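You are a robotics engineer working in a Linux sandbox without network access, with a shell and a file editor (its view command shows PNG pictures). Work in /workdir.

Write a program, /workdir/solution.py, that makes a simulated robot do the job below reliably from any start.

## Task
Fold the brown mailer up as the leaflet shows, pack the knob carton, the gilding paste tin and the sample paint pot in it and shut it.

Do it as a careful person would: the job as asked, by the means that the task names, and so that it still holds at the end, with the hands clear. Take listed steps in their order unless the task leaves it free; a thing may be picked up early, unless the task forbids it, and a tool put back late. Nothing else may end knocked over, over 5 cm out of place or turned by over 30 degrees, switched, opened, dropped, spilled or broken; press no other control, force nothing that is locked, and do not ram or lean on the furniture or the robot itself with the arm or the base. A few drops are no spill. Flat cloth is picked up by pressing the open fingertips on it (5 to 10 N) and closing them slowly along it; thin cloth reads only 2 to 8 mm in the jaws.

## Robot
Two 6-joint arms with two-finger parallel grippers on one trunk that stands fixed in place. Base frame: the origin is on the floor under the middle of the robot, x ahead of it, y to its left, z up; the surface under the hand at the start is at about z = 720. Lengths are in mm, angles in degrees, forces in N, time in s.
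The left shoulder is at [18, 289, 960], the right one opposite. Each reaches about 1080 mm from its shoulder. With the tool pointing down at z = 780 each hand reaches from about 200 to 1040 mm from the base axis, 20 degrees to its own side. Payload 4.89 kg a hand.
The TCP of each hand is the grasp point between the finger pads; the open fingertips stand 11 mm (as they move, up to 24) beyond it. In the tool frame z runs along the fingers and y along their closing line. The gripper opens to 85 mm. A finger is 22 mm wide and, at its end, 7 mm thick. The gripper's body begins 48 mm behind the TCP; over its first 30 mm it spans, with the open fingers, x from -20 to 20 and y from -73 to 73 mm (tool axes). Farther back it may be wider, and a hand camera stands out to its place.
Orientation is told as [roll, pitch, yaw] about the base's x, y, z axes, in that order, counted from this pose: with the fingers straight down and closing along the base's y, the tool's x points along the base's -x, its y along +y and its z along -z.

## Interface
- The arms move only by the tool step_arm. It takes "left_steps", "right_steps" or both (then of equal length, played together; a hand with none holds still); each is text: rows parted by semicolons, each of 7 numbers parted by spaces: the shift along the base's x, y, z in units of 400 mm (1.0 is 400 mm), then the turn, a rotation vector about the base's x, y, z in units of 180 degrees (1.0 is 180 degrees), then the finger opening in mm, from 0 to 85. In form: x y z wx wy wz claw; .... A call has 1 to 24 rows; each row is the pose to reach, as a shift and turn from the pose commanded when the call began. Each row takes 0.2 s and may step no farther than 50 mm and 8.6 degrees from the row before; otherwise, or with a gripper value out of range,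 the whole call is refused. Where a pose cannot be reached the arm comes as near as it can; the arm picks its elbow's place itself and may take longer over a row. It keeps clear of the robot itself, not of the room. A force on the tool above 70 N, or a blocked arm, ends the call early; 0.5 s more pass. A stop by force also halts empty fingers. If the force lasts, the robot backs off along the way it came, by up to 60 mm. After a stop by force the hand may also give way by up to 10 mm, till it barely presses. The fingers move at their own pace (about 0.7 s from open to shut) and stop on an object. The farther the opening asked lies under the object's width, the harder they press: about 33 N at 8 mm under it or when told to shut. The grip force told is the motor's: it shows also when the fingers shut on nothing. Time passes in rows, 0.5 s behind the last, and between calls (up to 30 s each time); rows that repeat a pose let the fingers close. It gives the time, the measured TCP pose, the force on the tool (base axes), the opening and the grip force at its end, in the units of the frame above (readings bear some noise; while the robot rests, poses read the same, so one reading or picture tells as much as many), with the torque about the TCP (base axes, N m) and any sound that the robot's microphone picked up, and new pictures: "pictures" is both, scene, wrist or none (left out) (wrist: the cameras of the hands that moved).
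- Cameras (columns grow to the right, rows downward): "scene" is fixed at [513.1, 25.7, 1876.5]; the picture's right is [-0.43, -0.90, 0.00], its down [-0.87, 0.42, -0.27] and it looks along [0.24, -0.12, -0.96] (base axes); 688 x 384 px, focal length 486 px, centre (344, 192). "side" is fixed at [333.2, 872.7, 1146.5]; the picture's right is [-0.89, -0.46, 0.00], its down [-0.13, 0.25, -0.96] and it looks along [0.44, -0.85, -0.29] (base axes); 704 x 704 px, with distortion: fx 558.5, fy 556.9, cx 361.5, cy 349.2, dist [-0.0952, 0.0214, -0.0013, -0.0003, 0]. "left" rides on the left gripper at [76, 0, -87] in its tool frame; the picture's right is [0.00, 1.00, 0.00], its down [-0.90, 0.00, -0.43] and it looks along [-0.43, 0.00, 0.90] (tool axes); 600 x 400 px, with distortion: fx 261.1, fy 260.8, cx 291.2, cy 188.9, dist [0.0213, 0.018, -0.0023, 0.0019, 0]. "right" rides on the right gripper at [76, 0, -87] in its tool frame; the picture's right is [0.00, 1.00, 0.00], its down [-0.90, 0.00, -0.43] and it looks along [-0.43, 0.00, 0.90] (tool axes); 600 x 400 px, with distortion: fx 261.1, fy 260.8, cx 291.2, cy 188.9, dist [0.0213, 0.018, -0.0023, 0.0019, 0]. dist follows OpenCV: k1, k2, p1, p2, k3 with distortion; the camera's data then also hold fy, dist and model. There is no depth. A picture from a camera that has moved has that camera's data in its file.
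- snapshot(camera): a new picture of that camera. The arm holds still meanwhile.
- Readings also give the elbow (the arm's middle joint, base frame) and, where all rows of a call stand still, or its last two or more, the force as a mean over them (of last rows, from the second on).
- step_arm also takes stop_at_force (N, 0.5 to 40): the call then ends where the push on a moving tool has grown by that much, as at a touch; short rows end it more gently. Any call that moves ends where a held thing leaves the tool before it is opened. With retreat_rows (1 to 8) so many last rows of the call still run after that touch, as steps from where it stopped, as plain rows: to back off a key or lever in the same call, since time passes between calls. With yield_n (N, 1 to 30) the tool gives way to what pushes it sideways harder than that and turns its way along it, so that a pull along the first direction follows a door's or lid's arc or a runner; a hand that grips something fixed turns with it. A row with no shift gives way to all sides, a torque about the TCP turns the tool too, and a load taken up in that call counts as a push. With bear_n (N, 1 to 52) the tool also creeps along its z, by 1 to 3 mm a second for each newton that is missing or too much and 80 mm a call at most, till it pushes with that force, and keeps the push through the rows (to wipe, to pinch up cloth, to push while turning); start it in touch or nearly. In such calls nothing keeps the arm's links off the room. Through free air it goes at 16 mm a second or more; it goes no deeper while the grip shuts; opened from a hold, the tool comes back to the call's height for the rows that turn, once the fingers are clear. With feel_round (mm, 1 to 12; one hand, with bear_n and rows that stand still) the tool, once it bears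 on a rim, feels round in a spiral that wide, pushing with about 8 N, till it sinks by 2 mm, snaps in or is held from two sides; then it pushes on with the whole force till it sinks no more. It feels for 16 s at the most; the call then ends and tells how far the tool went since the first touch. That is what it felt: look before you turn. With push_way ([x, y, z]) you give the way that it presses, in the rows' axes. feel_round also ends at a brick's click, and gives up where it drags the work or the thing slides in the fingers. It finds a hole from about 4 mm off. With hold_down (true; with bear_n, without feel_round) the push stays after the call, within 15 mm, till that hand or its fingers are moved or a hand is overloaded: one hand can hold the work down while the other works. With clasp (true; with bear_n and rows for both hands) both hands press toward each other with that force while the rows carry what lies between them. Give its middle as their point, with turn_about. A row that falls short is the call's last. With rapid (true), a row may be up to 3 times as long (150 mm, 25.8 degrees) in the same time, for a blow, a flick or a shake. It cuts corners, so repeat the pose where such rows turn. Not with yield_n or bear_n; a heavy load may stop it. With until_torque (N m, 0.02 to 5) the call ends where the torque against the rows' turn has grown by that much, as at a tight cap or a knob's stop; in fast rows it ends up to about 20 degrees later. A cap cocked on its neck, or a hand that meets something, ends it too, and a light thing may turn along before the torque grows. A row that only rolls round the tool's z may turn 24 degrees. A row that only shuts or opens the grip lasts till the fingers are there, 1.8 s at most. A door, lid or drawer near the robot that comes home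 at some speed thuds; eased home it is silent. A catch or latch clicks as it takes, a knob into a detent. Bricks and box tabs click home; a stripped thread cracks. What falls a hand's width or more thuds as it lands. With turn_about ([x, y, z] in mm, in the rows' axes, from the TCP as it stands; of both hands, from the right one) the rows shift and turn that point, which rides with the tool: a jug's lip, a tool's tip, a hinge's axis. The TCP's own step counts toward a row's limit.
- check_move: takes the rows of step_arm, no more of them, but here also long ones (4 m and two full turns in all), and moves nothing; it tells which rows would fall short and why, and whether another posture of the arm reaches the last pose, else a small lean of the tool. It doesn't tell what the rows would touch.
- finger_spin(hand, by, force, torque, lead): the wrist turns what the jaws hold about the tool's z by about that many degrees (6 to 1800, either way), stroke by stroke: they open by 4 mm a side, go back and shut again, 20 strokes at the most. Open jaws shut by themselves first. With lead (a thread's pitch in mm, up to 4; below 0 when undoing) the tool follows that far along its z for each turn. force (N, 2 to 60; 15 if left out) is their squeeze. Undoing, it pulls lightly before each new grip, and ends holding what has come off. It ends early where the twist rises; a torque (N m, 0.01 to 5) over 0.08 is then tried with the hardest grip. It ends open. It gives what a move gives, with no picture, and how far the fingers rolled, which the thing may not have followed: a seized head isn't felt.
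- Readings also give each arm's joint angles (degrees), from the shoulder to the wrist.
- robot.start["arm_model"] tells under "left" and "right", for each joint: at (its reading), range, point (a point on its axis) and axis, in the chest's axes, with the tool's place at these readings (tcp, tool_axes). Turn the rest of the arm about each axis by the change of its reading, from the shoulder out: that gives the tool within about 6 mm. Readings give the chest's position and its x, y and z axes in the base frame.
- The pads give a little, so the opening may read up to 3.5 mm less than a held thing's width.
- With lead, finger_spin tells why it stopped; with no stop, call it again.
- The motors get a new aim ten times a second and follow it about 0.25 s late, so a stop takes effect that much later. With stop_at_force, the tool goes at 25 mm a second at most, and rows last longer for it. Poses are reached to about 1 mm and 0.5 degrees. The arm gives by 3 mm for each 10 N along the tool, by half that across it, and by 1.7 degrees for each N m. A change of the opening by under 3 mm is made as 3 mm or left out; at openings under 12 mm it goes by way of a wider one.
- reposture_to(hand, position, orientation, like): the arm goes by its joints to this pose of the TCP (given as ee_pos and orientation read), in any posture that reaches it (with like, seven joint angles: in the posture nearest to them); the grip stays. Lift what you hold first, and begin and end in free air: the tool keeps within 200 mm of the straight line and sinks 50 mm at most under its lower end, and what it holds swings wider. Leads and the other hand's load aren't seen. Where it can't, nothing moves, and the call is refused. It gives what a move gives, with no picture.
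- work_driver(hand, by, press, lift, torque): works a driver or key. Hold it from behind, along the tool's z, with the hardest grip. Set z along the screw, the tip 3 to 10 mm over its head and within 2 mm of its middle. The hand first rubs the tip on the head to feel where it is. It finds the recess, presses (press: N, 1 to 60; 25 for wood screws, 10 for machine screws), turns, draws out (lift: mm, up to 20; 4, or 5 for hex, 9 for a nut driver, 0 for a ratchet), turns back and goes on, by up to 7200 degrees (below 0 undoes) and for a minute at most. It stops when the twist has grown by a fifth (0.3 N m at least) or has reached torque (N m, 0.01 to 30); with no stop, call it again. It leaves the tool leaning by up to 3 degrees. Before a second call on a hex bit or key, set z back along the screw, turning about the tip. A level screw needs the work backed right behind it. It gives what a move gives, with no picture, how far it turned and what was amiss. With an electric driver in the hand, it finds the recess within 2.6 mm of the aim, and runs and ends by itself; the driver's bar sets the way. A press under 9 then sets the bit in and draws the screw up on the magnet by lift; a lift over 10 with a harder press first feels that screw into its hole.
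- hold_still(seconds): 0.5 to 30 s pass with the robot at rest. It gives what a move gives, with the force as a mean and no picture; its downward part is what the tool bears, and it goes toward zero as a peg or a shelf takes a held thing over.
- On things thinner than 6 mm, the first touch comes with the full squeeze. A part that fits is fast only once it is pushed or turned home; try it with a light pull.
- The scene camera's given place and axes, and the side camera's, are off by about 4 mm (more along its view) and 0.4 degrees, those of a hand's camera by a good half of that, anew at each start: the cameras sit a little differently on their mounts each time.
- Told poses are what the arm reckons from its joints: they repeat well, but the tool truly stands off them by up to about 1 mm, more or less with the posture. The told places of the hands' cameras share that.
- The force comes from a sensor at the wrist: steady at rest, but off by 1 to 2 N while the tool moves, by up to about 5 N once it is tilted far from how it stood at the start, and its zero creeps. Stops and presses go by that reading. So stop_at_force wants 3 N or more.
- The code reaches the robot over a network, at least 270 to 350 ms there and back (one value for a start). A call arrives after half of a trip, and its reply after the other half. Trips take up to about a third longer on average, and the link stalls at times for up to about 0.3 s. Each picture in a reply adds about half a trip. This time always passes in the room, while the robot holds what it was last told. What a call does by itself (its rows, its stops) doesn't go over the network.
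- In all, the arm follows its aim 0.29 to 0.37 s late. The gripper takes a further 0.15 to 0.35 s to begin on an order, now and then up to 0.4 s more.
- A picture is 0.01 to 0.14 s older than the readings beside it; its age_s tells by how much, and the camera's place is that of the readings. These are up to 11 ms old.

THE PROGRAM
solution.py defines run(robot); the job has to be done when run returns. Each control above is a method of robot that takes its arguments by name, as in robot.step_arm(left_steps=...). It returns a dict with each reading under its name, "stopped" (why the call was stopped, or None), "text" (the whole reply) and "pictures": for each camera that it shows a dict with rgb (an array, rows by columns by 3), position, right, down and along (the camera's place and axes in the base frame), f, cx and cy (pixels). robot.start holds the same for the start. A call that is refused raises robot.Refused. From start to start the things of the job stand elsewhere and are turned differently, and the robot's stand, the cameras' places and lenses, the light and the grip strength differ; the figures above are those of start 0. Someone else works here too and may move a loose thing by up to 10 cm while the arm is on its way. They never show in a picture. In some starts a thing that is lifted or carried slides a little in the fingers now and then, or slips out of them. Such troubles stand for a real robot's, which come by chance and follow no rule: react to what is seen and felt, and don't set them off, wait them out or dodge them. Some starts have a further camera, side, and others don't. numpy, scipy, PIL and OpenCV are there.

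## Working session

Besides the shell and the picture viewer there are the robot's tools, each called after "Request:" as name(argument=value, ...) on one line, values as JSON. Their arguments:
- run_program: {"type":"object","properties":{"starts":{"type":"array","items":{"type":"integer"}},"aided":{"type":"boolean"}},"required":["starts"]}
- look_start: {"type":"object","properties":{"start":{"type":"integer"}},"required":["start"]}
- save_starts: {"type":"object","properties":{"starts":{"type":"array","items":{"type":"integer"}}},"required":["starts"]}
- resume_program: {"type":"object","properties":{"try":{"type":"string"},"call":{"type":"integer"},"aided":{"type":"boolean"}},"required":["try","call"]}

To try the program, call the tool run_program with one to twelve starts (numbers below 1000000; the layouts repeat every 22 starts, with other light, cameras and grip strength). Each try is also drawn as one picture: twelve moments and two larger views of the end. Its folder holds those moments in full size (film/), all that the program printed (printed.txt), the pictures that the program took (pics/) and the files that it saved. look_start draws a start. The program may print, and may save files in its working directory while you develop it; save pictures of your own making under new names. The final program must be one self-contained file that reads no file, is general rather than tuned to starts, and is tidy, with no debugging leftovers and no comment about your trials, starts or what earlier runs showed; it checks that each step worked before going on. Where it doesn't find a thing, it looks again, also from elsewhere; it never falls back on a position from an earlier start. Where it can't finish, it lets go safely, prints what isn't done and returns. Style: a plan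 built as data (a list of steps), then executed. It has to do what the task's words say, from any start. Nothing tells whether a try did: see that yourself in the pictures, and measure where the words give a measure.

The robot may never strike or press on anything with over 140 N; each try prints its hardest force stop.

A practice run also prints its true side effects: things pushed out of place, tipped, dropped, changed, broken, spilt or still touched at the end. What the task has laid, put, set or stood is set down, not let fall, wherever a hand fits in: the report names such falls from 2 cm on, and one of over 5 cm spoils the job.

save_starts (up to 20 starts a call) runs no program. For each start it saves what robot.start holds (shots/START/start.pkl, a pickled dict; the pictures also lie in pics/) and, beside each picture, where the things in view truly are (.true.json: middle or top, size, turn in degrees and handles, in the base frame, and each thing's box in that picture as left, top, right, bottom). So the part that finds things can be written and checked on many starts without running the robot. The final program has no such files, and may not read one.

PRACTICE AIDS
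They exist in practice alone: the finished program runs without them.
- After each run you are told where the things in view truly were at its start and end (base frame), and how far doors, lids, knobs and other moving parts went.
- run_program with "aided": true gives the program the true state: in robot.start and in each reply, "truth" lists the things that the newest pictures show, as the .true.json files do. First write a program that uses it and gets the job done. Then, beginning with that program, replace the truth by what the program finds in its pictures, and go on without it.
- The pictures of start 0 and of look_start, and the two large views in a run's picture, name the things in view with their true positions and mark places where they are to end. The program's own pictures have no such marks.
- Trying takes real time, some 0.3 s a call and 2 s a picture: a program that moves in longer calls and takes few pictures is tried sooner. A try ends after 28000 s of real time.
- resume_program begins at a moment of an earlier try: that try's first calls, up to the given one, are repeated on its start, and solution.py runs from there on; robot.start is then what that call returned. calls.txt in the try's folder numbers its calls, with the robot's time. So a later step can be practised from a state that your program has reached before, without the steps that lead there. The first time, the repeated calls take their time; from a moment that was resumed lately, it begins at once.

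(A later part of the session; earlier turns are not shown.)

View /workdir/runs/092_start151/film.png

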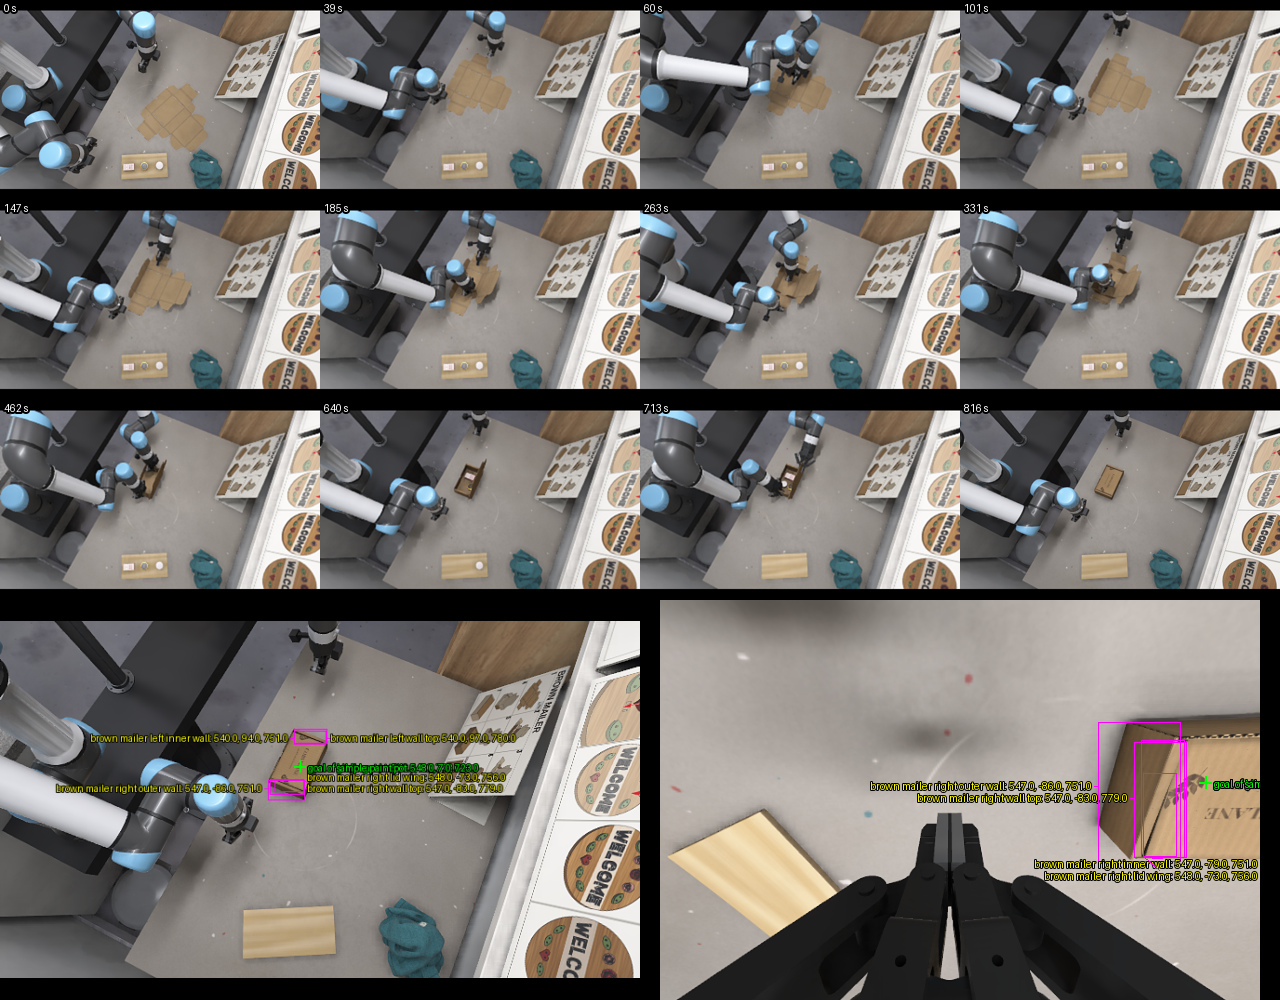

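Request:
run_program(starts=[155,156,157,158,159,160,161,162,163,164,165,166])

```text
start 155: the program ran to its end; ended at 787 s after 289 calls; force stops 0; side effects: none; picture: runs/094_start155/film.png
truly, at the start (base frame, mm): brown mailer middle [780.0, -71.0, 722.0], turned -138.0 degrees; knob carton middle [723.0, -374.0, 743.0], turned -173.0 degrees; brown mailer inside top [783.0, -74.0, 723.0], turned -138.0 degrees; gilding paste tin middle [732.0, -458.0, 739.0], turned -173.0 degrees; sample paint pot middle [742.0, -543.0, 745.0], turned -173.0 degrees; brown mailer front wall middle [723.0, -8.0, 722.0], turned to 0.1 degrees (shut 90.0, open 0.0); brown mailer right front ear middle [639.0, -85.0, 722.0], turned to -0.0 degrees (shut 90.0, open 0.0); order board middle [732.0, -458.0, 724.0], turned -173.0 degrees; brown mailer left front ear middle [809.0, 69.0, 722.0], turned to 0.0 degrees (shut 90.0, open 0.0); brown mailer right outer wall middle [690.0, -153.0, 722.0], turned to 0.0 degrees (shut 90.0, open 0.0); brown mailer right wall top middle [666.0, -175.0, 722.0], turned to 0.0 degrees (shut 90.0, open 0.0); brown mailer right inner wall middle [642.0, -196.0, 722.0], turned to -0.0 degrees (shut 90.0, open 0.0); brown mailer left outer wall middle [871.0, 11.0, 721.0], turned to -0.0 degrees (shut 90.0, open 0.0); brown mailer left wall top middle [895.0, 33.0, 721.0], turned to 0.0 degrees (shut 90.0, open 0.0); brown mailer right back ear middle [752.0, -210.0, 722.0], turned to -0.0 degrees (shut 90.0, open 0.0); brown mailer back wall middle [838.0, -134.0, 722.0], turned to 0.3 degrees (shut 90.0, open 0.0)
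truly, at the end (base frame, mm): brown mailer middle [537.0, -3.0, 721.0], turned -94.0 degrees; knob carton middle [532.0, 30.0, 737.0], turned 86.0 degrees; brown mailer inside top [541.0, -4.0, 723.0], turned -94.0 degrees; gilding paste tin middle [562.0, -33.0, 733.0], turned 87.0 degrees; sample paint pot middle [512.0, -32.0, 740.0], turned -175.0 degrees; brown mailer left wall top middle [543.0, 87.0, 780.0], turned to 88.3 degrees (shut 90.0, open 0.0); brown mailer right wall top middle [531.0, -93.0, 779.0], turned to 92.1 degrees (shut 90.0, open 0.0); brown mailer left outer wall middle [543.0, 90.0, 751.0], turned to 89.5 degrees (shut 90.0, open 0.0); brown mailer left front ear middle [511.0, 89.0, 749.0], turned to 89.5 degrees (shut 90.0, open 0.0); brown mailer right outer wall middle [530.0, -97.0, 751.0], turned to 89.5 degrees (shut 90.0, open 0.0); brown mailer right front ear middle [499.0, -91.0, 749.0], turned to 89.5 degrees (shut 90.0, open 0.0); brown mailer left inner wall middle [543.0, 83.0, 751.0], turned to 91.0 degrees (shut 90.0, open 0.0); brown mailer right inner wall middle [531.0, -90.0, 751.0], turned to 87.2 degrees (shut 90.0, open 0.0); brown mailer left lid wing middle [543.0, 74.0, 756.0], turned to 103.3 degrees (shut 90.0, open 0.0); brown mailer left back ear middle [574.0, 84.0, 749.0], turned to 89.5 degrees (shut 90.0, open 0.0); brown mailer right lid wing middle [532.0, -81.0, 756.0], turned to 101.9 degrees (shut 90.0, open 0.0)
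truly, parts that move: brown mailer front wall turns from 90 (shut) to 0 (open) degrees: 0.1 at the start, -0 to 133 on the way, 89.3 at the end; brown mailer right front ear turns from 90 (shut) to 0 (open) degrees: -0 at the start, -0 to 164.7 on the way, 89.5 at the end; brown mailer left front ear turns from 90 (shut) to 0 (open) degrees: 0 at the start, 0 to 164 on the way, 89.5 at the end; brown mailer right outer wall turns from 90 (shut) to 0 (open) degrees: 0 at the start, 0 to 93.5 on the way, 89.5 at the end; brown mailer right wall top turns from 90 (shut) to 0 (open) degrees: 0 at the start, -1.8 to 94 on the way, 92.1 at the end; brown mailer right inner wall turns from 90 (shut) to 0 (open) degrees: -0 at the start, -0 to 107.8 on the way, 87.2 at the end; brown mailer left outer wall turns from 90 (shut) to 0 (open) degrees: -0 at the start, -0.1 to 91.8 on the way, 89.5 at the end; brown mailer left wall top turns from 90 (shut) to 0 (open) degrees: 0 at the start, -0.5 to 90.1 on the way, 88.3 at the end
lay the blank square
fold the front wall up
start the back wall's crease
fold the back wall up
fold the right ears in
fold the left ears in
raise the right flap
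raise the left flap
roll the left wall in
roll the right wall in
pack the knob carton
pack the gilding paste tin
pack the sample paint pot
fold the lid's wings and tuck
shut the lid
The mailer is folded, packed and shut.

start 156: the program ran to its end; ended at 774 s after 285 calls; force stops 0; side effects: none; picture: runs/094_start156/film.png
truly, at the start (base frame, mm): brown mailer middle [743.0, -99.0, 721.0], turned -105.0 degrees; knob carton middle [623.0, -421.0, 743.0], turned -82.0 degrees; brown mailer inside top [747.0, -100.0, 723.0], turned -105.0 degrees; gilding paste tin middle [707.0, -410.0, 739.0], turned -82.0 degrees; sample paint pot middle [791.0, -399.0, 745.0], turned -82.0 degrees; order board middle [707.0, -410.0, 724.0], turned -82.0 degrees; brown mailer front wall middle [660.0, -77.0, 722.0], turned to 0.0 degrees (shut 90.0, open 0.0); brown mailer left front ear middle [691.0, 33.0, 722.0], turned to -0.0 degrees (shut 90.0, open 0.0); brown mailer right inner wall middle [695.0, -280.0, 722.0], turned to -0.0 degrees (shut 90.0, open 0.0); brown mailer right front ear middle [632.0, -189.0, 722.0], turned to 0.0 degrees (shut 90.0, open 0.0); brown mailer left outer wall middle [774.0, 19.0, 721.0], turned to -0.0 degrees (shut 90.0, open 0.0); brown mailer left wall top middle [783.0, 50.0, 721.0], turned to 0.0 degrees (shut 90.0, open 0.0); brown mailer right wall top middle [703.0, -249.0, 722.0], turned to -0.0 degrees (shut 90.0, open 0.0); brown mailer left inner wall middle [791.0, 81.0, 721.0], turned to 0.0 degrees (shut 90.0, open 0.0); brown mailer right outer wall middle [711.0, -218.0, 721.0], turned to 0.0 degrees (shut 90.0, open 0.0)
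truly, at the end (base frame, mm): brown mailer middle [529.0, 3.0, 721.0], turned -89.0 degrees; knob carton middle [521.0, 36.0, 737.0], turned -89.0 degrees; brown mailer inside top [533.0, 3.0, 723.0], turned -89.0 degrees; gilding paste tin middle [556.0, -25.0, 733.0], turned -90.0 degrees; sample paint pot middle [507.0, -29.0, 740.0], turned -84.0 degrees; brown mailer left wall top middle [528.0, 93.0, 779.0], turned to 91.9 degrees (shut 90.0, open 0.0); brown mailer right wall top middle [531.0, -88.0, 779.0], turned to 91.9 degrees (shut 90.0, open 0.0); brown mailer left outer wall middle [528.0, 96.0, 751.0], turned to 89.5 degrees (shut 90.0, open 0.0); brown mailer left front ear middle [496.0, 92.0, 749.0], turned to 89.5 degrees (shut 90.0, open 0.0); brown mailer right outer wall middle [531.0, -91.0, 751.0], turned to 89.5 degrees (shut 90.0, open 0.0); brown mailer right front ear middle [499.0, -88.0, 749.0], turned to 89.5 degrees (shut 90.0, open 0.0); brown mailer left inner wall middle [528.0, 89.0, 751.0], turned to 87.3 degrees (shut 90.0, open 0.0); brown mailer right inner wall middle [531.0, -84.0, 751.0], turned to 87.4 degrees (shut 90.0, open 0.0); brown mailer left lid wing middle [529.0, 80.0, 756.0], turned to 103.3 degrees (shut 90.0, open 0.0); brown mailer left back ear middle [559.0, 93.0, 749.0], turned to 89.5 degrees (shut 90.0, open 0.0); brown mailer right lid wing middle [531.0, -75.0, 756.0], turned to 101.8 degrees (shut 90.0, open 0.0)
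truly, parts that move: brown mailer front wall turns from 90 (shut) to 0 (open) degrees: 0 at the start, 0 to 133.2 on the way, 89.3 at the end; brown mailer left front ear turns from 90 (shut) to 0 (open) degrees: -0 at the start, -0 to 165.7 on the way, 89.5 at the end; brown mailer right inner wall turns from 90 (shut) to 0 (open) degrees: -0 at the start, -0 to 108 on the way, 87.4 at the end; brown mailer right front ear turns from 90 (shut) to 0 (open) degrees: 0 at the start, 0 to 165.3 on the way, 89.5 at the end; brown mailer left outer wall turns from 90 (shut) to 0 (open) degrees: -0 at the start, -0.1 to 92.4 on the way, 89.5 at the end; brown mailer left wall top turns from 90 (shut) to 0 (open) degrees: 0 at the start, -0.9 to 94 on the way, 91.9 at the end; brown mailer right wall top turns from 90 (shut) to 0 (open) degrees: -0 at the start, -1.1 to 93.9 on the way, 91.9 at the end; brown mailer left inner wall turns from 90 (shut) to 0 (open) degrees: 0 at the start, 0 to 108.1 on the way, 87.3 at the end
lay the blank square
fold the front wall up
start the back wall's crease
fold the back wall up
fold the right ears in
fold the left ears in
raise the right flap
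raise the left flap
roll the left wall in
roll the right wall in
pack the knob carton
pack the gilding paste tin
pack the sample paint pot
fold the lid's wings and tuck
shut the lid
The mailer is folded, packed and shut.

start 157: the program ran to its end; ended at 866 s after 337 calls; force stops 0; side effects: none; picture: runs/094_start157/film.png
truly, at the start (base frame, mm): brown mailer middle [692.0, -54.0, 721.0], turned -98.0 degrees; knob carton middle [873.0, -492.0, 743.0], turned 67.0 degrees; brown mailer inside top [696.0, -55.0, 723.0], turned -98.0 degrees; gilding paste tin middle [794.0, -460.0, 739.0], turned 67.0 degrees; sample paint pot middle [716.0, -427.0, 745.0], turned 67.0 degrees; brown mailer left front ear middle [624.0, 71.0, 721.0], turned to -0.0 degrees (shut 90.0, open 0.0); brown mailer left outer wall middle [708.0, 67.0, 721.0], turned to -0.0 degrees (shut 90.0, open 0.0); brown mailer front wall middle [607.0, -43.0, 721.0], turned to 0.0 degrees (shut 90.0, open 0.0); brown mailer left wall top middle [713.0, 99.0, 721.0], turned to 0.0 degrees (shut 90.0, open 0.0); brown mailer left inner wall middle [717.0, 131.0, 721.0], turned to 0.0 degrees (shut 90.0, open 0.0); brown mailer left back ear middle [791.0, 48.0, 721.0], turned to 0.0 degrees (shut 90.0, open 0.0); brown mailer back wall middle [777.0, -66.0, 721.0], turned to -0.0 degrees (shut 90.0, open 0.0); brown mailer right front ear middle [593.0, -157.0, 721.0], turned to -0.0 degrees (shut 90.0, open 0.0); brown mailer right outer wall middle [675.0, -176.0, 721.0], turned to -0.0 degrees (shut 90.0, open 0.0); brown mailer left lid wing middle [874.0, 25.0, 721.0], turned to 0.0 degrees (shut 90.0, open 0.0); brown mailer lid middle [860.0, -77.0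, 721.0], turned to -0.0 degrees (shut 90.0, open 0.0)
truly, at the end (base frame, mm): brown mailer middle [545.0, 1.0, 721.0], turned -88.0 degrees; knob carton middle [534.0, 33.0, 737.0], turned 92.0 degrees; brown mailer inside top [549.0, 1.0, 723.0], turned -88.0 degrees; gilding paste tin middle [568.0, -27.0, 733.0], turned 133.0 degrees; sample paint pot middle [520.0, -31.0, 740.0], turned 67.0 degrees; brown mailer left wall top middle [542.0, 91.0, 779.0], turned to 91.2 degrees (shut 90.0, open 0.0); brown mailer right wall top middle [548.0, -89.0, 779.0], turned to 91.3 degrees (shut 90.0, open 0.0); brown mailer left outer wall middle [542.0, 94.0, 751.0], turned to 89.5 degrees (shut 90.0, open 0.0); brown mailer left front ear middle [510.0, 90.0, 749.0], turned to 89.5 degrees (shut 90.0, open 0.0); brown mailer left inner wall middle [542.0, 87.0, 751.0], turned to 88.1 degrees (shut 90.0, open 0.0); brown mailer right outer wall middle [548.0, -93.0, 751.0], turned to 89.5 degrees (shut 90.0, open 0.0); brown mailer right front ear middle [516.0, -90.0, 749.0], turned to 89.5 degrees (shut 90.0, open 0.0); brown mailer left lid wing middle [543.0, 78.0, 756.0], turned to 103.2 degrees (shut 90.0, open 0.0); brown mailer left back ear middle [573.0, 92.0, 749.0], turned to 89.5 degrees (shut 90.0, open 0.0); brown mailer right inner wall middle [548.0, -85.0, 751.0], turned to 88.0 degrees (shut 90.0, open 0.0); brown mailer right lid wing middle [548.0, -77.0, 756.0], turned to 101.8 degrees (shut 90.0, open 0.0)
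truly, parts that move: brown mailer left front ear turns from 90 (shut) to 0 (open) degrees: -0 at the start, -0 to 162.6 on the way, 89.5 at the end; brown mailer left outer wall turns from 90 (shut) to 0 (open) degrees: -0 at the start, -0.1 to 94 on the way, 89.5 at the end; brown mailer front wall turns from 90 (shut) to 0 (open) degrees: 0 at the start, 0 to 131.7 on the way, 89.3 at the end; brown mailer left wall top turns from 90 (shut) to 0 (open) degrees: 0 at the start, -2.1 to 98.3 on the way, 91.2 at the end; brown mailer left inner wall turns from 90 (shut) to 0 (open) degrees: 0 at the start, 0 to 108.3 on the way, 88.1 at the end; brown mailer left back ear turns from 90 (shut) to 0 (open) degrees: 0 at the start, -1.4 to 163.1 on the way, 89.5 at the end; brown mailer back wall turns from 90 (shut) to 0 (open) degrees: -0 at the start, -0 to 92.4 on the way, 90.9 at the end; brown mailer right front ear turns from 90 (shut) to 0 (open) degrees: -0 at the start, -0 to 164 on the way, 89.5 at the end
lay the blank square
fold the front wall up
start the back wall's crease
fold the back wall up
fold the right ears in
fold the left ears in
raise the right flap
raise the left flap
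roll the left wall in
roll the right wall in
pack the knob carton
  setback: the fingers met something on their way round the knob carton
  check failed: the knob carton is not in the tray
pack the knob carton
pack the gilding paste tin
  setback: the load slipped out of the fingers
  check failed: the gilding paste tin is not in the tray
pack the gilding paste tin
pack the sample paint pot
fold the lid's wings and tuck
shut the lid
The mailer is folded, packed and shut.

start 158: the program ran to its end; ended at 787 s after 301 calls; force stops 0; side effects: none; picture: runs/094_start158/film.png
truly, at the start (base frame, mm): brown mailer middle [711.0, -16.0, 721.0], turned -94.0 degrees; knob carton middle [793.0, -467.0, 743.0], turned 73.0 degrees; brown mailer inside top [715.0, -17.0, 723.0], turned -94.0 degrees; gilding paste tin middle [712.0, -443.0, 739.0], turned 73.0 degrees; sample paint pot middle [630.0, -418.0, 745.0], turned 73.0 degrees; brown mailer left front ear middle [635.0, 104.0, 721.0], turned to -0.0 degrees (shut 90.0, open 0.0); brown mailer front wall middle [626.0, -10.0, 721.0], turned to 0.0 degrees (shut 90.0, open 0.0); brown mailer left outer wall middle [719.0, 106.0, 721.0], turned to -0.0 degrees (shut 90.0, open 0.0); brown mailer left wall top middle [722.0, 138.0, 721.0], turned to 0.0 degrees (shut 90.0, open 0.0); brown mailer left inner wall middle [724.0, 170.0, 721.0], turned to 0.0 degrees (shut 90.0, open 0.0); brown mailer right front ear middle [618.0, -125.0, 721.0], turned to -0.0 degrees (shut 90.0, open 0.0); order board middle [712.0, -443.0, 724.0], turned 73.0 degrees; brown mailer left back ear middle [803.0, 92.0, 721.0], turned to 0.0 degrees (shut 90.0, open 0.0); brown mailer right outer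 wall middle [702.0, -139.0, 721.0], turned to -0.0 degrees (shut 90.0, open 0.0); brown mailer back wall middle [796.0, -23.0, 721.0], turned to -0.0 degrees (shut 90.0, open 0.0); brown mailer right wall top middle [699.0, -171.0, 721.0], turned to 0.0 degrees (shut 90.0, open 0.0)
truly, at the end (base frame, mm): brown mailer middle [565.0, -2.0, 721.0], turned -91.0 degrees; knob carton middle [556.0, 32.0, 737.0], turned 89.0 degrees; brown mailer inside top [569.0, -2.0, 723.0], turned -91.0 degrees; gilding paste tin middle [589.0, -29.0, 733.0], turned 90.0 degrees; sample paint pot middle [541.0, -32.0, 740.0], turned 72.0 degrees; brown mailer left wall top middle [566.0, 88.0, 780.0], turned to 89.9 degrees (shut 90.0, open 0.0); brown mailer right wall top middle [563.0, -92.0, 779.0], turned to 91.7 degrees (shut 90.0, open 0.0); brown mailer left outer wall middle [566.0, 92.0, 751.0], turned to 89.5 degrees (shut 90.0, open 0.0); brown mailer right outer wall middle [563.0, -96.0, 751.0], turned to 89.5 degrees (shut 90.0, open 0.0); brown mailer right front ear middle [531.0, -91.0, 749.0], turned to 89.5 degrees (shut 90.0, open 0.0); brown mailer left front ear middle [534.0, 89.0, 749.0], turned to 89.5 degrees (shut 90.0, open 0.0); brown mailer left inner wall middle [566.0, 84.0, 751.0], turned to 89.4 degrees (shut 90.0, open 0.0); brown mailer right inner wall middle [563.0, -88.0, 751.0], turned to 87.6 degrees (shut 90.0, open 0.0); brown mailer right lid wing middle [564.0, -80.0, 756.0], turned to 101.8 degrees (shut 90.0, open 0.0); brown mailer left lid wing middle [567.0, 75.0, 756.0], turned to 103.3 degrees (shut 90.0, open 0.0); brown mailer left back ear middle [597.0, 87.0, 749.0], turned to 89.5 degrees (shut 90.0, open 0.0)
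truly, parts that move: brown mailer left front ear turns from 90 (shut) to 0 (open) degrees: -0 at the start, -0 to 161.8 on the way, 89.5 at the end; brown mailer front wall turns from 90 (shut) to 0 (open) degrees: 0 at the start, 0 to 132.8 on the way, 89.3 at the end; brown mailer left outer wall turns from 90 (shut) to 0 (open) degrees: -0 at the start, -0.1 to 92.4 on the way, 89.5 at the end; brown mailer left wall top turns from 90 (shut) to 0 (open) degrees: 0 at the start, -0.7 to 91.8 on the way, 89.9 at the end; brown mailer left inner wall turns from 90 (shut) to 0 (open) degrees: 0 at the start, 0 to 107.9 on the way, 89.4 at the end; brown mailer right front ear turns from 90 (shut) to 0 (open) degrees: -0 at the start, -0 to 166.3 on the way, 89.5 at the end; brown mailer left back ear turns from 90 (shut) to 0 (open) degrees: 0 at the start, -1.4 to 163.3 on the way, 89.5 at the end; brown mailer right outer wall turns from 90 (shut) to 0 (open) degrees: -0 at the start, -0.1 to 93.7 on the way, 89.5 at the end
lay the blank square
fold the front wall up
start the back wall's crease
fold the back wall up
fold the right ears in
fold the left ears in
raise the right flap
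raise the left flap
roll the left wall in
roll the right wall in
pack the knob carton
  setback: the fingers met something on their way round the knob carton
  check failed: the knob carton is not in the tray
pack the knob carton
pack the gilding paste tin
pack the sample paint pot
fold the lid's wings and tuck
shut the lid
The mailer is folded, packed and shut.

start 159: the program ran to its end; ended at 751 s after 277 calls; force stops 0; side effects: none; picture: runs/094_start159/film.png
truly, at the start (base frame, mm): brown mailer middle [692.0, -116.0, 721.0], turned -83.0 degrees; knob carton middle [680.0, -465.0, 743.0], turned -98.0 degrees; brown mailer inside top [696.0, -116.0, 723.0], turned -83.0 degrees; gilding paste tin middle [764.0, -477.0, 739.0], turned -98.0 degrees; sample paint pot middle [848.0, -489.0, 745.0], turned -98.0 degrees; brown mailer left front ear middle [595.0, -12.0, 721.0], turned to -0.0 degrees (shut 90.0, open 0.0); brown mailer front wall middle [607.0, -126.0, 721.0], turned to 0.0 degrees (shut 90.0, open 0.0); brown mailer left outer wall middle [678.0, 6.0, 721.0], turned to -0.0 degrees (shut 90.0, open 0.0); brown mailer left wall top middle [674.0, 38.0, 721.0], turned to 0.0 degrees (shut 90.0, open 0.0); brown mailer left inner wall middle [671.0, 69.0, 721.0], turned to 0.0 degrees (shut 90.0, open 0.0); order board middle [764.0, -477.0, 724.0], turned -98.0 degrees; brown mailer right front ear middle [621.0, -240.0, 721.0], turned to -0.0 degrees (shut 90.0, open 0.0); brown mailer left back ear middle [762.0, 7.0, 721.0], turned to 0.0 degrees (shut 90.0, open 0.0); brown mailer back wall middle [777.0, -106.0, 721.0], turned to -0.0 degrees (shut 90.0, open 0.0); brown mailer right outer wall middle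 [706.0, -238.0, 721.0], turned to -0.0 degrees (shut 90.0, open 0.0); brown mailer right inner wall middle [713.0, -302.0, 721.0], turned to 0.0 degrees (shut 90.0, open 0.0)
truly, at the end (base frame, mm): brown mailer middle [537.0, 4.0, 721.0], turned -88.0 degrees; knob carton middle [527.0, 37.0, 737.0], turned -88.0 degrees; brown mailer inside top [541.0, 4.0, 723.0], turned -88.0 degrees; gilding paste tin middle [563.0, -22.0, 733.0], turned -90.0 degrees; sample paint pot middle [514.0, -27.0, 740.0], turned -98.0 degrees; brown mailer left wall top middle [534.0, 94.0, 780.0], turned to 87.7 degrees (shut 90.0, open 0.0); brown mailer right wall top middle [539.0, -86.0, 779.0], turned to 90.9 degrees (shut 90.0, open 0.0); brown mailer left outer wall middle [534.0, 97.0, 751.0], turned to 89.5 degrees (shut 90.0, open 0.0); brown mailer right outer wall middle [540.0, -90.0, 751.0], turned to 89.5 degrees (shut 90.0, open 0.0); brown mailer left front ear middle [502.0, 93.0, 749.0], turned to 89.5 degrees (shut 90.0, open 0.0); brown mailer right front ear middle [508.0, -87.0, 749.0], turned to 89.5 degrees (shut 90.0, open 0.0); brown mailer left inner wall middle [534.0, 90.0, 751.0], turned to 91.6 degrees (shut 90.0, open 0.0); brown mailer right inner wall middle [539.0, -82.0, 751.0], turned to 88.4 degrees (shut 90.0, open 0.0); brown mailer left lid wing middle [535.0, 81.0, 756.0], turned to 103.2 degrees (shut 90.0, open 0.0); brown mailer left back ear middle [565.0, 95.0, 749.0], turned to 89.5 degrees (shut 90.0, open 0.0); brown mailer right lid wing middle [540.0, -74.0, 756.0], turned to 101.8 degrees (shut 90.0, open 0.0)
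truly, parts that move: brown mailer left front ear turns from 90 (shut) to 0 (open) degrees: -0 at the start, -0 to 162.4 on the way, 89.5 at the end; brown mailer front wall turns from 90 (shut) to 0 (open) degrees: 0 at the start, 0 to 132.5 on the way, 89.3 at the end; brown mailer left outer wall turns from 90 (shut) to 0 (open) degrees: -0 at the start, -0.1 to 90.5 on the way, 89.5 at the end; brown mailer left wall top turns from 90 (shut) to 0 (open) degrees: 0 at the start, -1.2 to 89.5 on the way, 87.7 at the end; brown mailer left inner wall turns from 90 (shut) to 0 (open) degrees: 0 at the start, 0 to 108.2 on the way, 91.6 at the end; brown mailer right front ear turns from 90 (shut) to 0 (open) degrees: -0 at the start, -0 to 164.3 on the way, 89.5 at the end; brown mailer left back ear turns from 90 (shut) to 0 (open) degrees: 0 at the start, -1.3 to 162 on the way, 89.5 at the end; brown mailer back wall turns from 90 (shut) to 0 (open) degrees: -0 at the start, -0 to 92.4 on the way, 90.9 at the end
lay the blank square
fold the front wall up
start the back wall's crease
fold the back wall up
fold the right ears in
fold the left ears in
raise the right flap
raise the left flap
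roll the left wall in
roll the right wall in
pack the knob carton
pack the gilding paste tin
pack the sample paint pot
fold the lid's wings and tuck
shut the lid
The mailer is folded, packed and shut.

start 160: the program ran to its end; ended at 792 s after 306 calls; force stops 0; side effects: none; picture: runs/094_start160/film.png
truly, at the start (base frame, mm): brown mailer middle [714.0, -125.0, 721.0], turned -65.0 degrees; knob carton middle [800.0, -431.0, 743.0], turned 89.0 degrees; brown mailer inside top [717.0, -124.0, 723.0], turned -65.0 degrees; gilding paste tin middle [715.0, -429.0, 739.0], turned 89.0 degrees; sample paint pot middle [630.0, -428.0, 745.0], turned 89.0 degrees; brown mailer left wall top middle [649.0, 16.0, 721.0], turned to 0.0 degrees (shut 90.0, open 0.0); brown mailer left inner wall middle [636.0, 44.0, 721.0], turned to 0.0 degrees (shut 90.0, open 0.0); brown mailer left outer wall middle [663.0, -14.0, 721.0], turned to -0.0 degrees (shut 90.0, open 0.0); brown mailer left front ear middle [589.0, -56.0, 721.0], turned to -0.0 degrees (shut 90.0, open 0.0); brown mailer left back ear middle [742.0, 14.0, 721.0], turned to 0.0 degrees (shut 90.0, open 0.0); order board middle [715.0, -429.0, 724.0], turned 89.0 degrees; brown mailer front wall middle [636.0, -161.0, 721.0], turned to 0.0 degrees (shut 90.0, open 0.0); brown mailer back wall middle [792.0, -89.0, 721.0], turned to -0.0 degrees (shut 90.0, open 0.0); brown mailer left lid wing middle [826.0, 40.0, 721.0], turned to 0.0 degrees (shut 90.0, open 0.0); brown mailer lid middle [868.0, -55.0, 721.0], turned to -0.0 degrees (shut 90.0, open 0.0); brown mailer right front ear middle [685.0, -265.0, 721.0], turned to -0.0 degrees (shut 90.0, open 0.0)
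truly, at the end (base frame, mm): brown mailer middle [535.0, 4.0, 721.0], turned -90.0 degrees; knob carton middle [527.0, 37.0, 737.0], turned 90.0 degrees; brown mailer inside top [539.0, 4.0, 723.0], turned -90.0 degrees; gilding paste tin middle [559.0, -23.0, 733.0], turned 86.0 degrees; sample paint pot middle [511.0, -27.0, 740.0], turned 87.0 degrees; brown mailer left wall top middle [535.0, 94.0, 780.0], turned to 89.1 degrees (shut 90.0, open 0.0); brown mailer right wall top middle [536.0, -86.0, 779.0], turned to 92.1 degrees (shut 90.0, open 0.0); brown mailer left outer wall middle [535.0, 97.0, 751.0], turned to 89.5 degrees (shut 90.0, open 0.0); brown mailer left front ear middle [503.0, 94.0, 749.0], turned to 89.5 degrees (shut 90.0, open 0.0); brown mailer right outer wall middle [536.0, -90.0, 751.0], turned to 89.5 degrees (shut 90.0, open 0.0); brown mailer left inner wall middle [535.0, 90.0, 751.0], turned to 90.2 degrees (shut 90.0, open 0.0); brown mailer right front ear middle [504.0, -86.0, 749.0], turned to 89.5 degrees (shut 90.0, open 0.0); brown mailer left lid wing middle [536.0, 81.0, 756.0], turned to 103.3 degrees (shut 90.0, open 0.0); brown mailer right inner wall middle [536.0, -83.0, 751.0], turned to 87.2 degrees (shut 90.0, open 0.0); brown mailer left back ear middle [566.0, 94.0, 749.0], turned to 89.5 degrees (shut 90.0, open 0.0); brown mailer right lid wing middle [536.0, -75.0, 756.0], turned to 97.4 degrees (shut 90.0, open 0.0)
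truly, parts that move: brown mailer left wall top turns from 90 (shut) to 0 (open) degrees: 0 at the start, -1.2 to 90.6 on the way, 89.1 at the end; brown mailer left inner wall turns from 90 (shut) to 0 (open) degrees: 0 at the start, 0 to 109.5 on the way, 90.2 at the end; brown mailer left outer wall turns from 90 (shut) to 0 (open) degrees: -0 at the start, -0.1 to 93.1 on the way, 89.5 at the end; brown mailer left front ear turns from 90 (shut) to 0 (open) degrees: -0 at the start, -0 to 165.4 on the way, 89.5 at the end; brown mailer left back ear turns from 90 (shut) to 0 (open) degrees: 0 at the start, -1.3 to 162 on the way, 89.5 at the end; brown mailer front wall turns from 90 (shut) to 0 (open) degrees: 0 at the start, 0 to 131.6 on the way, 89.3 at the end; brown mailer back wall turns from 90 (shut) to 0 (open) degrees: -0 at the start, -0 to 92.4 on the way, 90.9 at the end; brown mailer left lid wing turns from 90 (shut) to 0 (open) degrees: 0 at the start, -3.2 to 172 on the way, 103.3 at the end
lay the blank square
fold the front wall up
start the back wall's crease
fold the back wall up
fold the right ears in
fold the left ears in
raise the right flap
raise the left flap
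roll the left wall in
roll the right wall in
pack the knob carton
pack the gilding paste tin
  setback: the gilding paste tin is not between the fingers
  check failed: the gilding paste tin is not in the tray
pack the gilding paste tin
pack the sample paint pot
fold the lid's wings and tuck
shut the lid
The mailer is folded, packed and shut.

start 161: the program ran to its end; ended at 741 s after 276 calls; force stops 0; side effects: none; picture: runs/094_start161/film.png
truly, at the start (base frame, mm): brown mailer middle [750.0, -121.0, 721.0], turned -68.0 degrees; knob carton middle [755.0, -556.0, 743.0], turned 19.0 degrees; brown mailer inside top [754.0, -120.0, 723.0], turned -68.0 degrees; gilding paste tin middle [728.0, -476.0, 739.0], turned 19.0 degrees; sample paint pot middle [700.0, -396.0, 745.0], turned 19.0 degrees; order board middle [728.0, -476.0, 724.0], turned 19.0 degrees; brown mailer left front ear middle [629.0, -46.0, 721.0], turned to -0.0 degrees (shut 90.0, open 0.0); brown mailer left wall top middle [692.0, 22.0, 721.0], turned to 0.0 degrees (shut 90.0, open 0.0); brown mailer left outer wall middle [704.0, -8.0, 721.0], turned to -0.0 degrees (shut 90.0, open 0.0); brown mailer left inner wall middle [680.0, 52.0, 721.0], turned to 0.0 degrees (shut 90.0, open 0.0); brown mailer front wall middle [671.0, -153.0, 721.0], turned to 0.0 degrees (shut 90.0, open 0.0); brown mailer right front ear middle [715.0, -259.0, 721.0], turned to -0.0 degrees (shut 90.0, open 0.0); brown mailer left back ear middle [785.0, 17.0, 721.0], turned to 0.0 degrees (shut 90.0, open 0.0); brown mailer right inner wall middle [820.0, -294.0, 721.0], turned to 0.0 degrees (shut 90.0, open 0.0); brown mailer back wall middle [829.0, -89.0, 721.0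], turned to -0.0 degrees (shut 90.0, open 0.0); brown mailer right wall top middle [808.0, -265.0, 721.0], turned to 0.0 degrees (shut 90.0, open 0.0)
truly, at the end (base frame, mm): brown mailer middle [552.0, -4.0, 721.0], turned -91.0 degrees; knob carton middle [542.0, 29.0, 737.0], turned -90.0 degrees; brown mailer inside top [556.0, -4.0, 723.0], turned -91.0 degrees; gilding paste tin middle [577.0, -32.0, 733.0], turned -91.0 degrees; sample paint pot middle [526.0, -35.0, 740.0], turned 18.0 degrees; brown mailer left wall top middle [553.0, 86.0, 780.0], turned to 90.0 degrees (shut 90.0, open 0.0); brown mailer right wall top middle [550.0, -94.0, 780.0], turned to 90.3 degrees (shut 90.0, open 0.0); brown mailer left outer wall middle [553.0, 89.0, 751.0], turned to 89.5 degrees (shut 90.0, open 0.0); brown mailer left front ear middle [521.0, 86.0, 749.0], turned to 89.5 degrees (shut 90.0, open 0.0); brown mailer right outer wall middle [550.0, -98.0, 751.0], turned to 89.5 degrees (shut 90.0, open 0.0); brown mailer right front ear middle [519.0, -94.0, 749.0], turned to 89.5 degrees (shut 90.0, open 0.0); brown mailer left inner wall middle [553.0, 82.0, 751.0], turned to 89.3 degrees (shut 90.0, open 0.0); brown mailer right inner wall middle [551.0, -91.0, 751.0], turned to 89.0 degrees (shut 90.0, open 0.0); brown mailer left lid wing middle [553.0, 73.0, 756.0], turned to 103.3 degrees (shut 90.0, open 0.0); brown mailer left back ear middle [584.0, 86.0, 749.0], turned to 89.5 degrees (shut 90.0, open 0.0); brown mailer right lid wing middle [551.0, -83.0, 756.0], turned to 97.6 degrees (shut 90.0, open 0.0)
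truly, parts that move: brown mailer left front ear turns from 90 (shut) to 0 (open) degrees: -0 at the start, -0 to 163.6 on the way, 89.5 at the end; brown mailer left wall top turns from 90 (shut) to 0 (open) degrees: 0 at the start, -1.8 to 91.6 on the way, 90 at the end; brown mailer left outer wall turns from 90 (shut) to 0 (open) degrees: -0 at the start, -0.1 to 93.9 on the way, 89.5 at the end; brown mailer left inner wall turns from 90 (shut) to 0 (open) degrees: 0 at the start, 0 to 108.8 on the way, 89.3 at the end; brown mailer front wall turns from 90 (shut) to 0 (open) degrees: 0 at the start, 0 to 132.4 on the way, 89.3 at the end; brown mailer right front ear turns from 90 (shut) to 0 (open) degrees: -0 at the start, -0 to 165.1 on the way, 89.5 at the end; brown mailer left back ear turns from 90 (shut) to 0 (open) degrees: 0 at the start, -1.4 to 161.5 on the way, 89.5 at the end; brown mailer right inner wall turns from 90 (shut) to 0 (open) degrees: 0 at the start, 0 to 109.8 on the way, 89 at the end
lay the blank square
fold the front wall up
start the back wall's crease
fold the back wall up
fold the right ears in
fold the left ears in
raise the right flap
raise the left flap
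roll the left wall in
roll the right wall in
pack the knob carton
pack the gilding paste tin
pack the sample paint pot
fold the lid's wings and tuck
shut the lid
The mailer is folded, packed and shut.

start 162: the program ran to its end; ended at 756 s after 278 calls; force stops 0; side effects: none; picture: runs/094_start162/film.png
truly, at the start (base frame, mm): brown mailer middle [703.0, -149.0, 721.0], turned -129.0 degrees; knob carton middle [719.0, -485.0, 743.0], turned -90.0 degrees; brown mailer inside top [706.0, -152.0, 723.0], turned -129.0 degrees; gilding paste tin middle [804.0, -485.0, 739.0], turned -90.0 degrees; sample paint pot middle [889.0, -485.0, 745.0], turned -90.0 degrees; brown mailer front wall middle [637.0, -96.0, 721.0], turned to 0.0 degrees (shut 90.0, open 0.0); brown mailer left front ear middle [710.0, -7.0, 721.0], turned to -0.0 degrees (shut 90.0, open 0.0); brown mailer right front ear middle [565.0, -185.0, 721.0], turned to -0.0 degrees (shut 90.0, open 0.0); brown mailer right inner wall middle [585.0, -294.0, 721.0], turned to 0.0 degrees (shut 90.0, open 0.0); brown mailer left outer wall middle [780.0, -55.0, 721.0], turned to -0.0 degrees (shut 90.0, open 0.0); brown mailer left wall top middle [801.0, -29.0, 721.0], turned to 0.0 degrees (shut 90.0, open 0.0); brown mailer right outer wall middle [626.0, -244.0, 721.0], turned to -0.0 degrees (shut 90.0, open 0.0); brown mailer right wall top middle [605.0, -270.0, 721.0], turned to 0.0 degrees (shut 90.0, open 0.0); brown mailer left inner wall middle [821.0, -5.0, 721.0], turned to 0.0 degrees (shut 90.0, open 0.0); brown mailer back wall middle [769.0, -204.0, 721.0], turned to -0.0 degrees (shut 90.0, open 0.0); brown mailer left back ear middle [841.0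, -114.0, 721.0], turned to 0.0 degrees (shut 90.0, open 0.0)
truly, at the end (base frame, mm): brown mailer middle [537.0, -9.0, 721.0], turned -91.0 degrees; knob carton middle [528.0, 23.0, 737.0], turned -90.0 degrees; brown mailer inside top [541.0, -9.0, 723.0], turned -91.0 degrees; gilding paste tin middle [561.0, -36.0, 733.0], turned -90.0 degrees; sample paint pot middle [512.0, -39.0, 740.0], turned -91.0 degrees; brown mailer left wall top middle [538.0, 82.0, 779.0], turned to 90.8 degrees (shut 90.0, open 0.0); brown mailer right wall top middle [536.0, -99.0, 779.0], turned to 92.0 degrees (shut 90.0, open 0.0); brown mailer left outer wall middle [538.0, 85.0, 751.0], turned to 89.5 degrees (shut 90.0, open 0.0); brown mailer left front ear middle [506.0, 82.0, 749.0], turned to 89.5 degrees (shut 90.0, open 0.0); brown mailer right outer wall middle [536.0, -102.0, 751.0], turned to 89.5 degrees (shut 90.0, open 0.0); brown mailer right front ear middle [504.0, -98.0, 749.0], turned to 89.5 degrees (shut 90.0, open 0.0); brown mailer left inner wall middle [538.0, 78.0, 751.0], turned to 88.5 degrees (shut 90.0, open 0.0); brown mailer left lid wing middle [538.0, 69.0, 756.0], turned to 103.2 degrees (shut 90.0, open 0.0); brown mailer right inner wall middle [536.0, -95.0, 751.0], turned to 87.3 degrees (shut 90.0, open 0.0); brown mailer left back ear middle [569.0, 81.0, 749.0], turned to 89.5 degrees (shut 90.0, open 0.0); brown mailer right lid wing middle [537.0, -86.0, 756.0], turned to 101.8 degrees (shut 90.0, open 0.0)
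truly, parts that move: brown mailer front wall turns from 90 (shut) to 0 (open) degrees: 0 at the start, 0 to 132.1 on the way, 89.3 at the end; brown mailer left front ear turns from 90 (shut) to 0 (open) degrees: -0 at the start, -0 to 164.3 on the way, 89.5 at the end; brown mailer right front ear turns from 90 (shut) to 0 (open) degrees: -0 at the start, -0 to 164 on the way, 89.5 at the end; brown mailer right inner wall turns from 90 (shut) to 0 (open) degrees: 0 at the start, 0 to 108.1 on the way, 87.3 at the end; brown mailer left outer wall turns from 90 (shut) to 0 (open) degrees: -0 at the start, -0 to 92.7 on the way, 89.5 at the end; brown mailer left wall top turns from 90 (shut) to 0 (open) degrees: 0 at the start, -0.8 to 92.8 on the way, 90.8 at the end; brown mailer right outer wall turns from 90 (shut) to 0 (open) degrees: -0 at the start, -0 to 92.6 on the way, 89.5 at the end; brown mailer right wall top turns from 90 (shut) to 0 (open) degrees: 0 at the start, -1.4 to 97.8 on the way, 92 at the end
lay the blank square
fold the front wall up
start the back wall's crease
fold the back wall up
fold the right ears in
fold the left ears in
raise the right flap
raise the left flap
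roll the left wall in
roll the right wall in
pack the knob carton
pack the gilding paste tin
pack the sample paint pot
fold the lid's wings and tuck
shut the lid
The mailer is folded, packed and shut.

start 163: the program ran to its end; ended at 773 s after 292 calls; force stops 0; side effects: none; picture: runs/094_start163/film.png
truly, at the start (base frame, mm): brown mailer middle [771.0, -133.0, 721.0], turned 23.0 degrees; knob carton middle [795.0, -430.0, 743.0], turned 70.0 degrees; brown mailer inside top [770.0, -129.0, 723.0], turned 23.0 degrees; gilding paste tin middle [715.0, -401.0, 739.0], turned 70.0 degrees; sample paint pot middle [635.0, -373.0, 745.0], turned 70.0 degrees; brown mailer left lid wing middle [609.0, -17.0, 721.0], turned to 0.0 degrees (shut 90.0, open 0.0); brown mailer tuck flap middle [673.0, 97.0, 721.0], turned to -0.0 degrees (shut 90.0, open 0.0); brown mailer lid middle [704.0, 23.0, 721.0], turned to -0.0 degrees (shut 90.0, open 0.0); brown mailer left back ear middle [633.0, -101.0, 721.0], turned to 0.0 degrees (shut 90.0, open 0.0); brown mailer back wall middle [737.0, -54.0, 721.0], turned to -0.0 degrees (shut 90.0, open 0.0); brown mailer right lid wing middle [799.0, 64.0, 721.0], turned to 0.0 degrees (shut 90.0, open 0.0); order board middle [715.0, -401.0, 724.0], turned 70.0 degrees; brown mailer left outer wall middle [659.0, -181.0, 721.0], turned to -0.0 degrees (shut 90.0, open 0.0); brown mailer left wall top middle [629.0, -194.0, 721.0], turned to 0.0 degrees (shut 90.0, open 0.0); brown mailer left inner wall middle [600.0, -206.0, 721.0], turned to 0.0 degrees (shut 90.0, open 0.0); brown mailer right back ear middle [844.0, -10.0, 721.0], turned to 0.0 degrees (shut 90.0, open 0.0)
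truly, at the end (base frame, mm): brown mailer middle [565.0, -15.0, 721.0], turned -88.0 degrees; knob carton middle [556.0, 16.0, 737.0], turned 92.0 degrees; brown mailer inside top [569.0, -15.0, 723.0], turned -88.0 degrees; gilding paste tin middle [589.0, -42.0, 733.0], turned 112.0 degrees; sample paint pot middle [541.0, -48.0, 740.0], turned 118.0 degrees; brown mailer left wall top middle [562.0, 75.0, 779.0], turned to 91.0 degrees (shut 90.0, open 0.0); brown mailer right wall top middle [568.0, -105.0, 779.0], turned to 91.9 degrees (shut 90.0, open 0.0); brown mailer left outer wall middle [562.0, 78.0, 751.0], turned to 89.5 degrees (shut 90.0, open 0.0); brown mailer left front ear middle [530.0, 74.0, 749.0], turned to 89.5 degrees (shut 90.0, open 0.0); brown mailer right front ear middle [536.0, -106.0, 749.0], turned to 89.5 degrees (shut 90.0, open 0.0); brown mailer right outer wall middle [568.0, -109.0, 751.0], turned to 89.5 degrees (shut 90.0, open 0.0); brown mailer left inner wall middle [562.0, 71.0, 751.0], turned to 88.3 degrees (shut 90.0, open 0.0); brown mailer left lid wing middle [563.0, 62.0, 756.0], turned to 103.2 degrees (shut 90.0, open 0.0); brown mailer left back ear middle [593.0, 76.0, 749.0], turned to 89.5 degrees (shut 90.0, open 0.0); brown mailer right inner wall middle [568.0, -102.0, 751.0], turned to 87.4 degrees (shut 90.0, open 0.0); brown mailer right lid wing middle [568.0, -95.0, 756.0], turned to 95.4 degrees (shut 90.0, open 0.0)
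truly, parts that move: brown mailer left lid wing turns from 90 (shut) to 0 (open) degrees: 0 at the start, -2.8 to 172 on the way, 103.2 at the end; brown mailer tuck flap turns from 90 (shut) to 0 (open) degrees: -0 at the start, -0 to 113.1 on the way, 88.1 at the end; brown mailer lid turns from 90 (shut) to 0 (open) degrees: -0 at the start, -1.8 to 91.5 on the way, 91.5 at the end; brown mailer left back ear turns from 90 (shut) to 0 (open) degrees: 0 at the start, -1.4 to 161.5 on the way, 89.5 at the end; brown mailer back wall turns from 90 (shut) to 0 (open) degrees: -0 at the start, -0 to 92.4 on the way, 90.9 at the end; brown mailer right lid wing turns from 90 (shut) to 0 (open) degrees: 0 at the start, -0.4 to 172 on the way, 95.4 at the end; brown mailer left outer wall turns from 90 (shut) to 0 (open) degrees: -0 at the start, -0.1 to 93.1 on the way, 89.5 at the end; brown mailer left wall top turns from 90 (shut) to 0 (open) degrees: 0 at the start, -1.3 to 97.3 on the way, 91 at the end
lay the blank square
fold the front wall up
start the back wall's crease
fold the back wall up
fold the right ears in
fold the left ears in
raise the right flap
raise the left flap
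roll the left wall in
roll the right wall in
pack the knob carton
pack the gilding paste tin
pack the sample paint pot
fold the lid's wings and tuck
shut the lid
The mailer is folded, packed and shut.

start 164: the program ran to its end; ended at 840 s after 311 calls; force stops 1, the hardest at 70 N; side effects: none; picture: runs/094_start164/film.png
truly, at the start (base frame, mm): brown mailer middle [795.0, -91.0, 721.0], turned 33.0 degrees; knob carton middle [672.0, -382.0, 743.0], turned -117.0 degrees; brown mailer inside top [793.0, -88.0, 723.0], turned 33.0 degrees; gilding paste tin middle [748.0, -421.0, 739.0], turned -117.0 degrees; sample paint pot middle [824.0, -459.0, 745.0], turned -117.0 degrees; brown mailer tuck flap middle [659.0, 118.0, 721.0], turned to -0.0 degrees (shut 90.0, open 0.0); brown mailer lid middle [702.0, 51.0, 721.0], turned to -0.0 degrees (shut 90.0, open 0.0); brown mailer left lid wing middle [615.0, -5.0, 721.0], turned to 0.0 degrees (shut 90.0, open 0.0); brown mailer right lid wing middle [789.0, 108.0, 721.0], turned to 0.0 degrees (shut 90.0, open 0.0); brown mailer back wall middle [748.0, -20.0, 721.0], turned to -0.0 degrees (shut 90.0, open 0.0); brown mailer left back ear middle [653.0, -83.0, 721.0], turned to 0.0 degrees (shut 90.0, open 0.0); brown mailer right back ear middle [845.0, 42.0, 721.0], turned to 0.0 degrees (shut 90.0, open 0.0); order board middle [748.0, -421.0, 724.0], turned -117.0 degrees; brown mailer left outer wall middle [692.0, -158.0, 721.0], turned to -0.0 degrees (shut 90.0, open 0.0); brown mailer left wall top middle [665.0, -176.0, 721.0], turned to 0.0 degrees (shut 90.0, open 0.0); brown mailer right outer wall middle [897.0, -25.0, 721.0], turned to -0.0 degrees (shut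 90.0, open 0.0)
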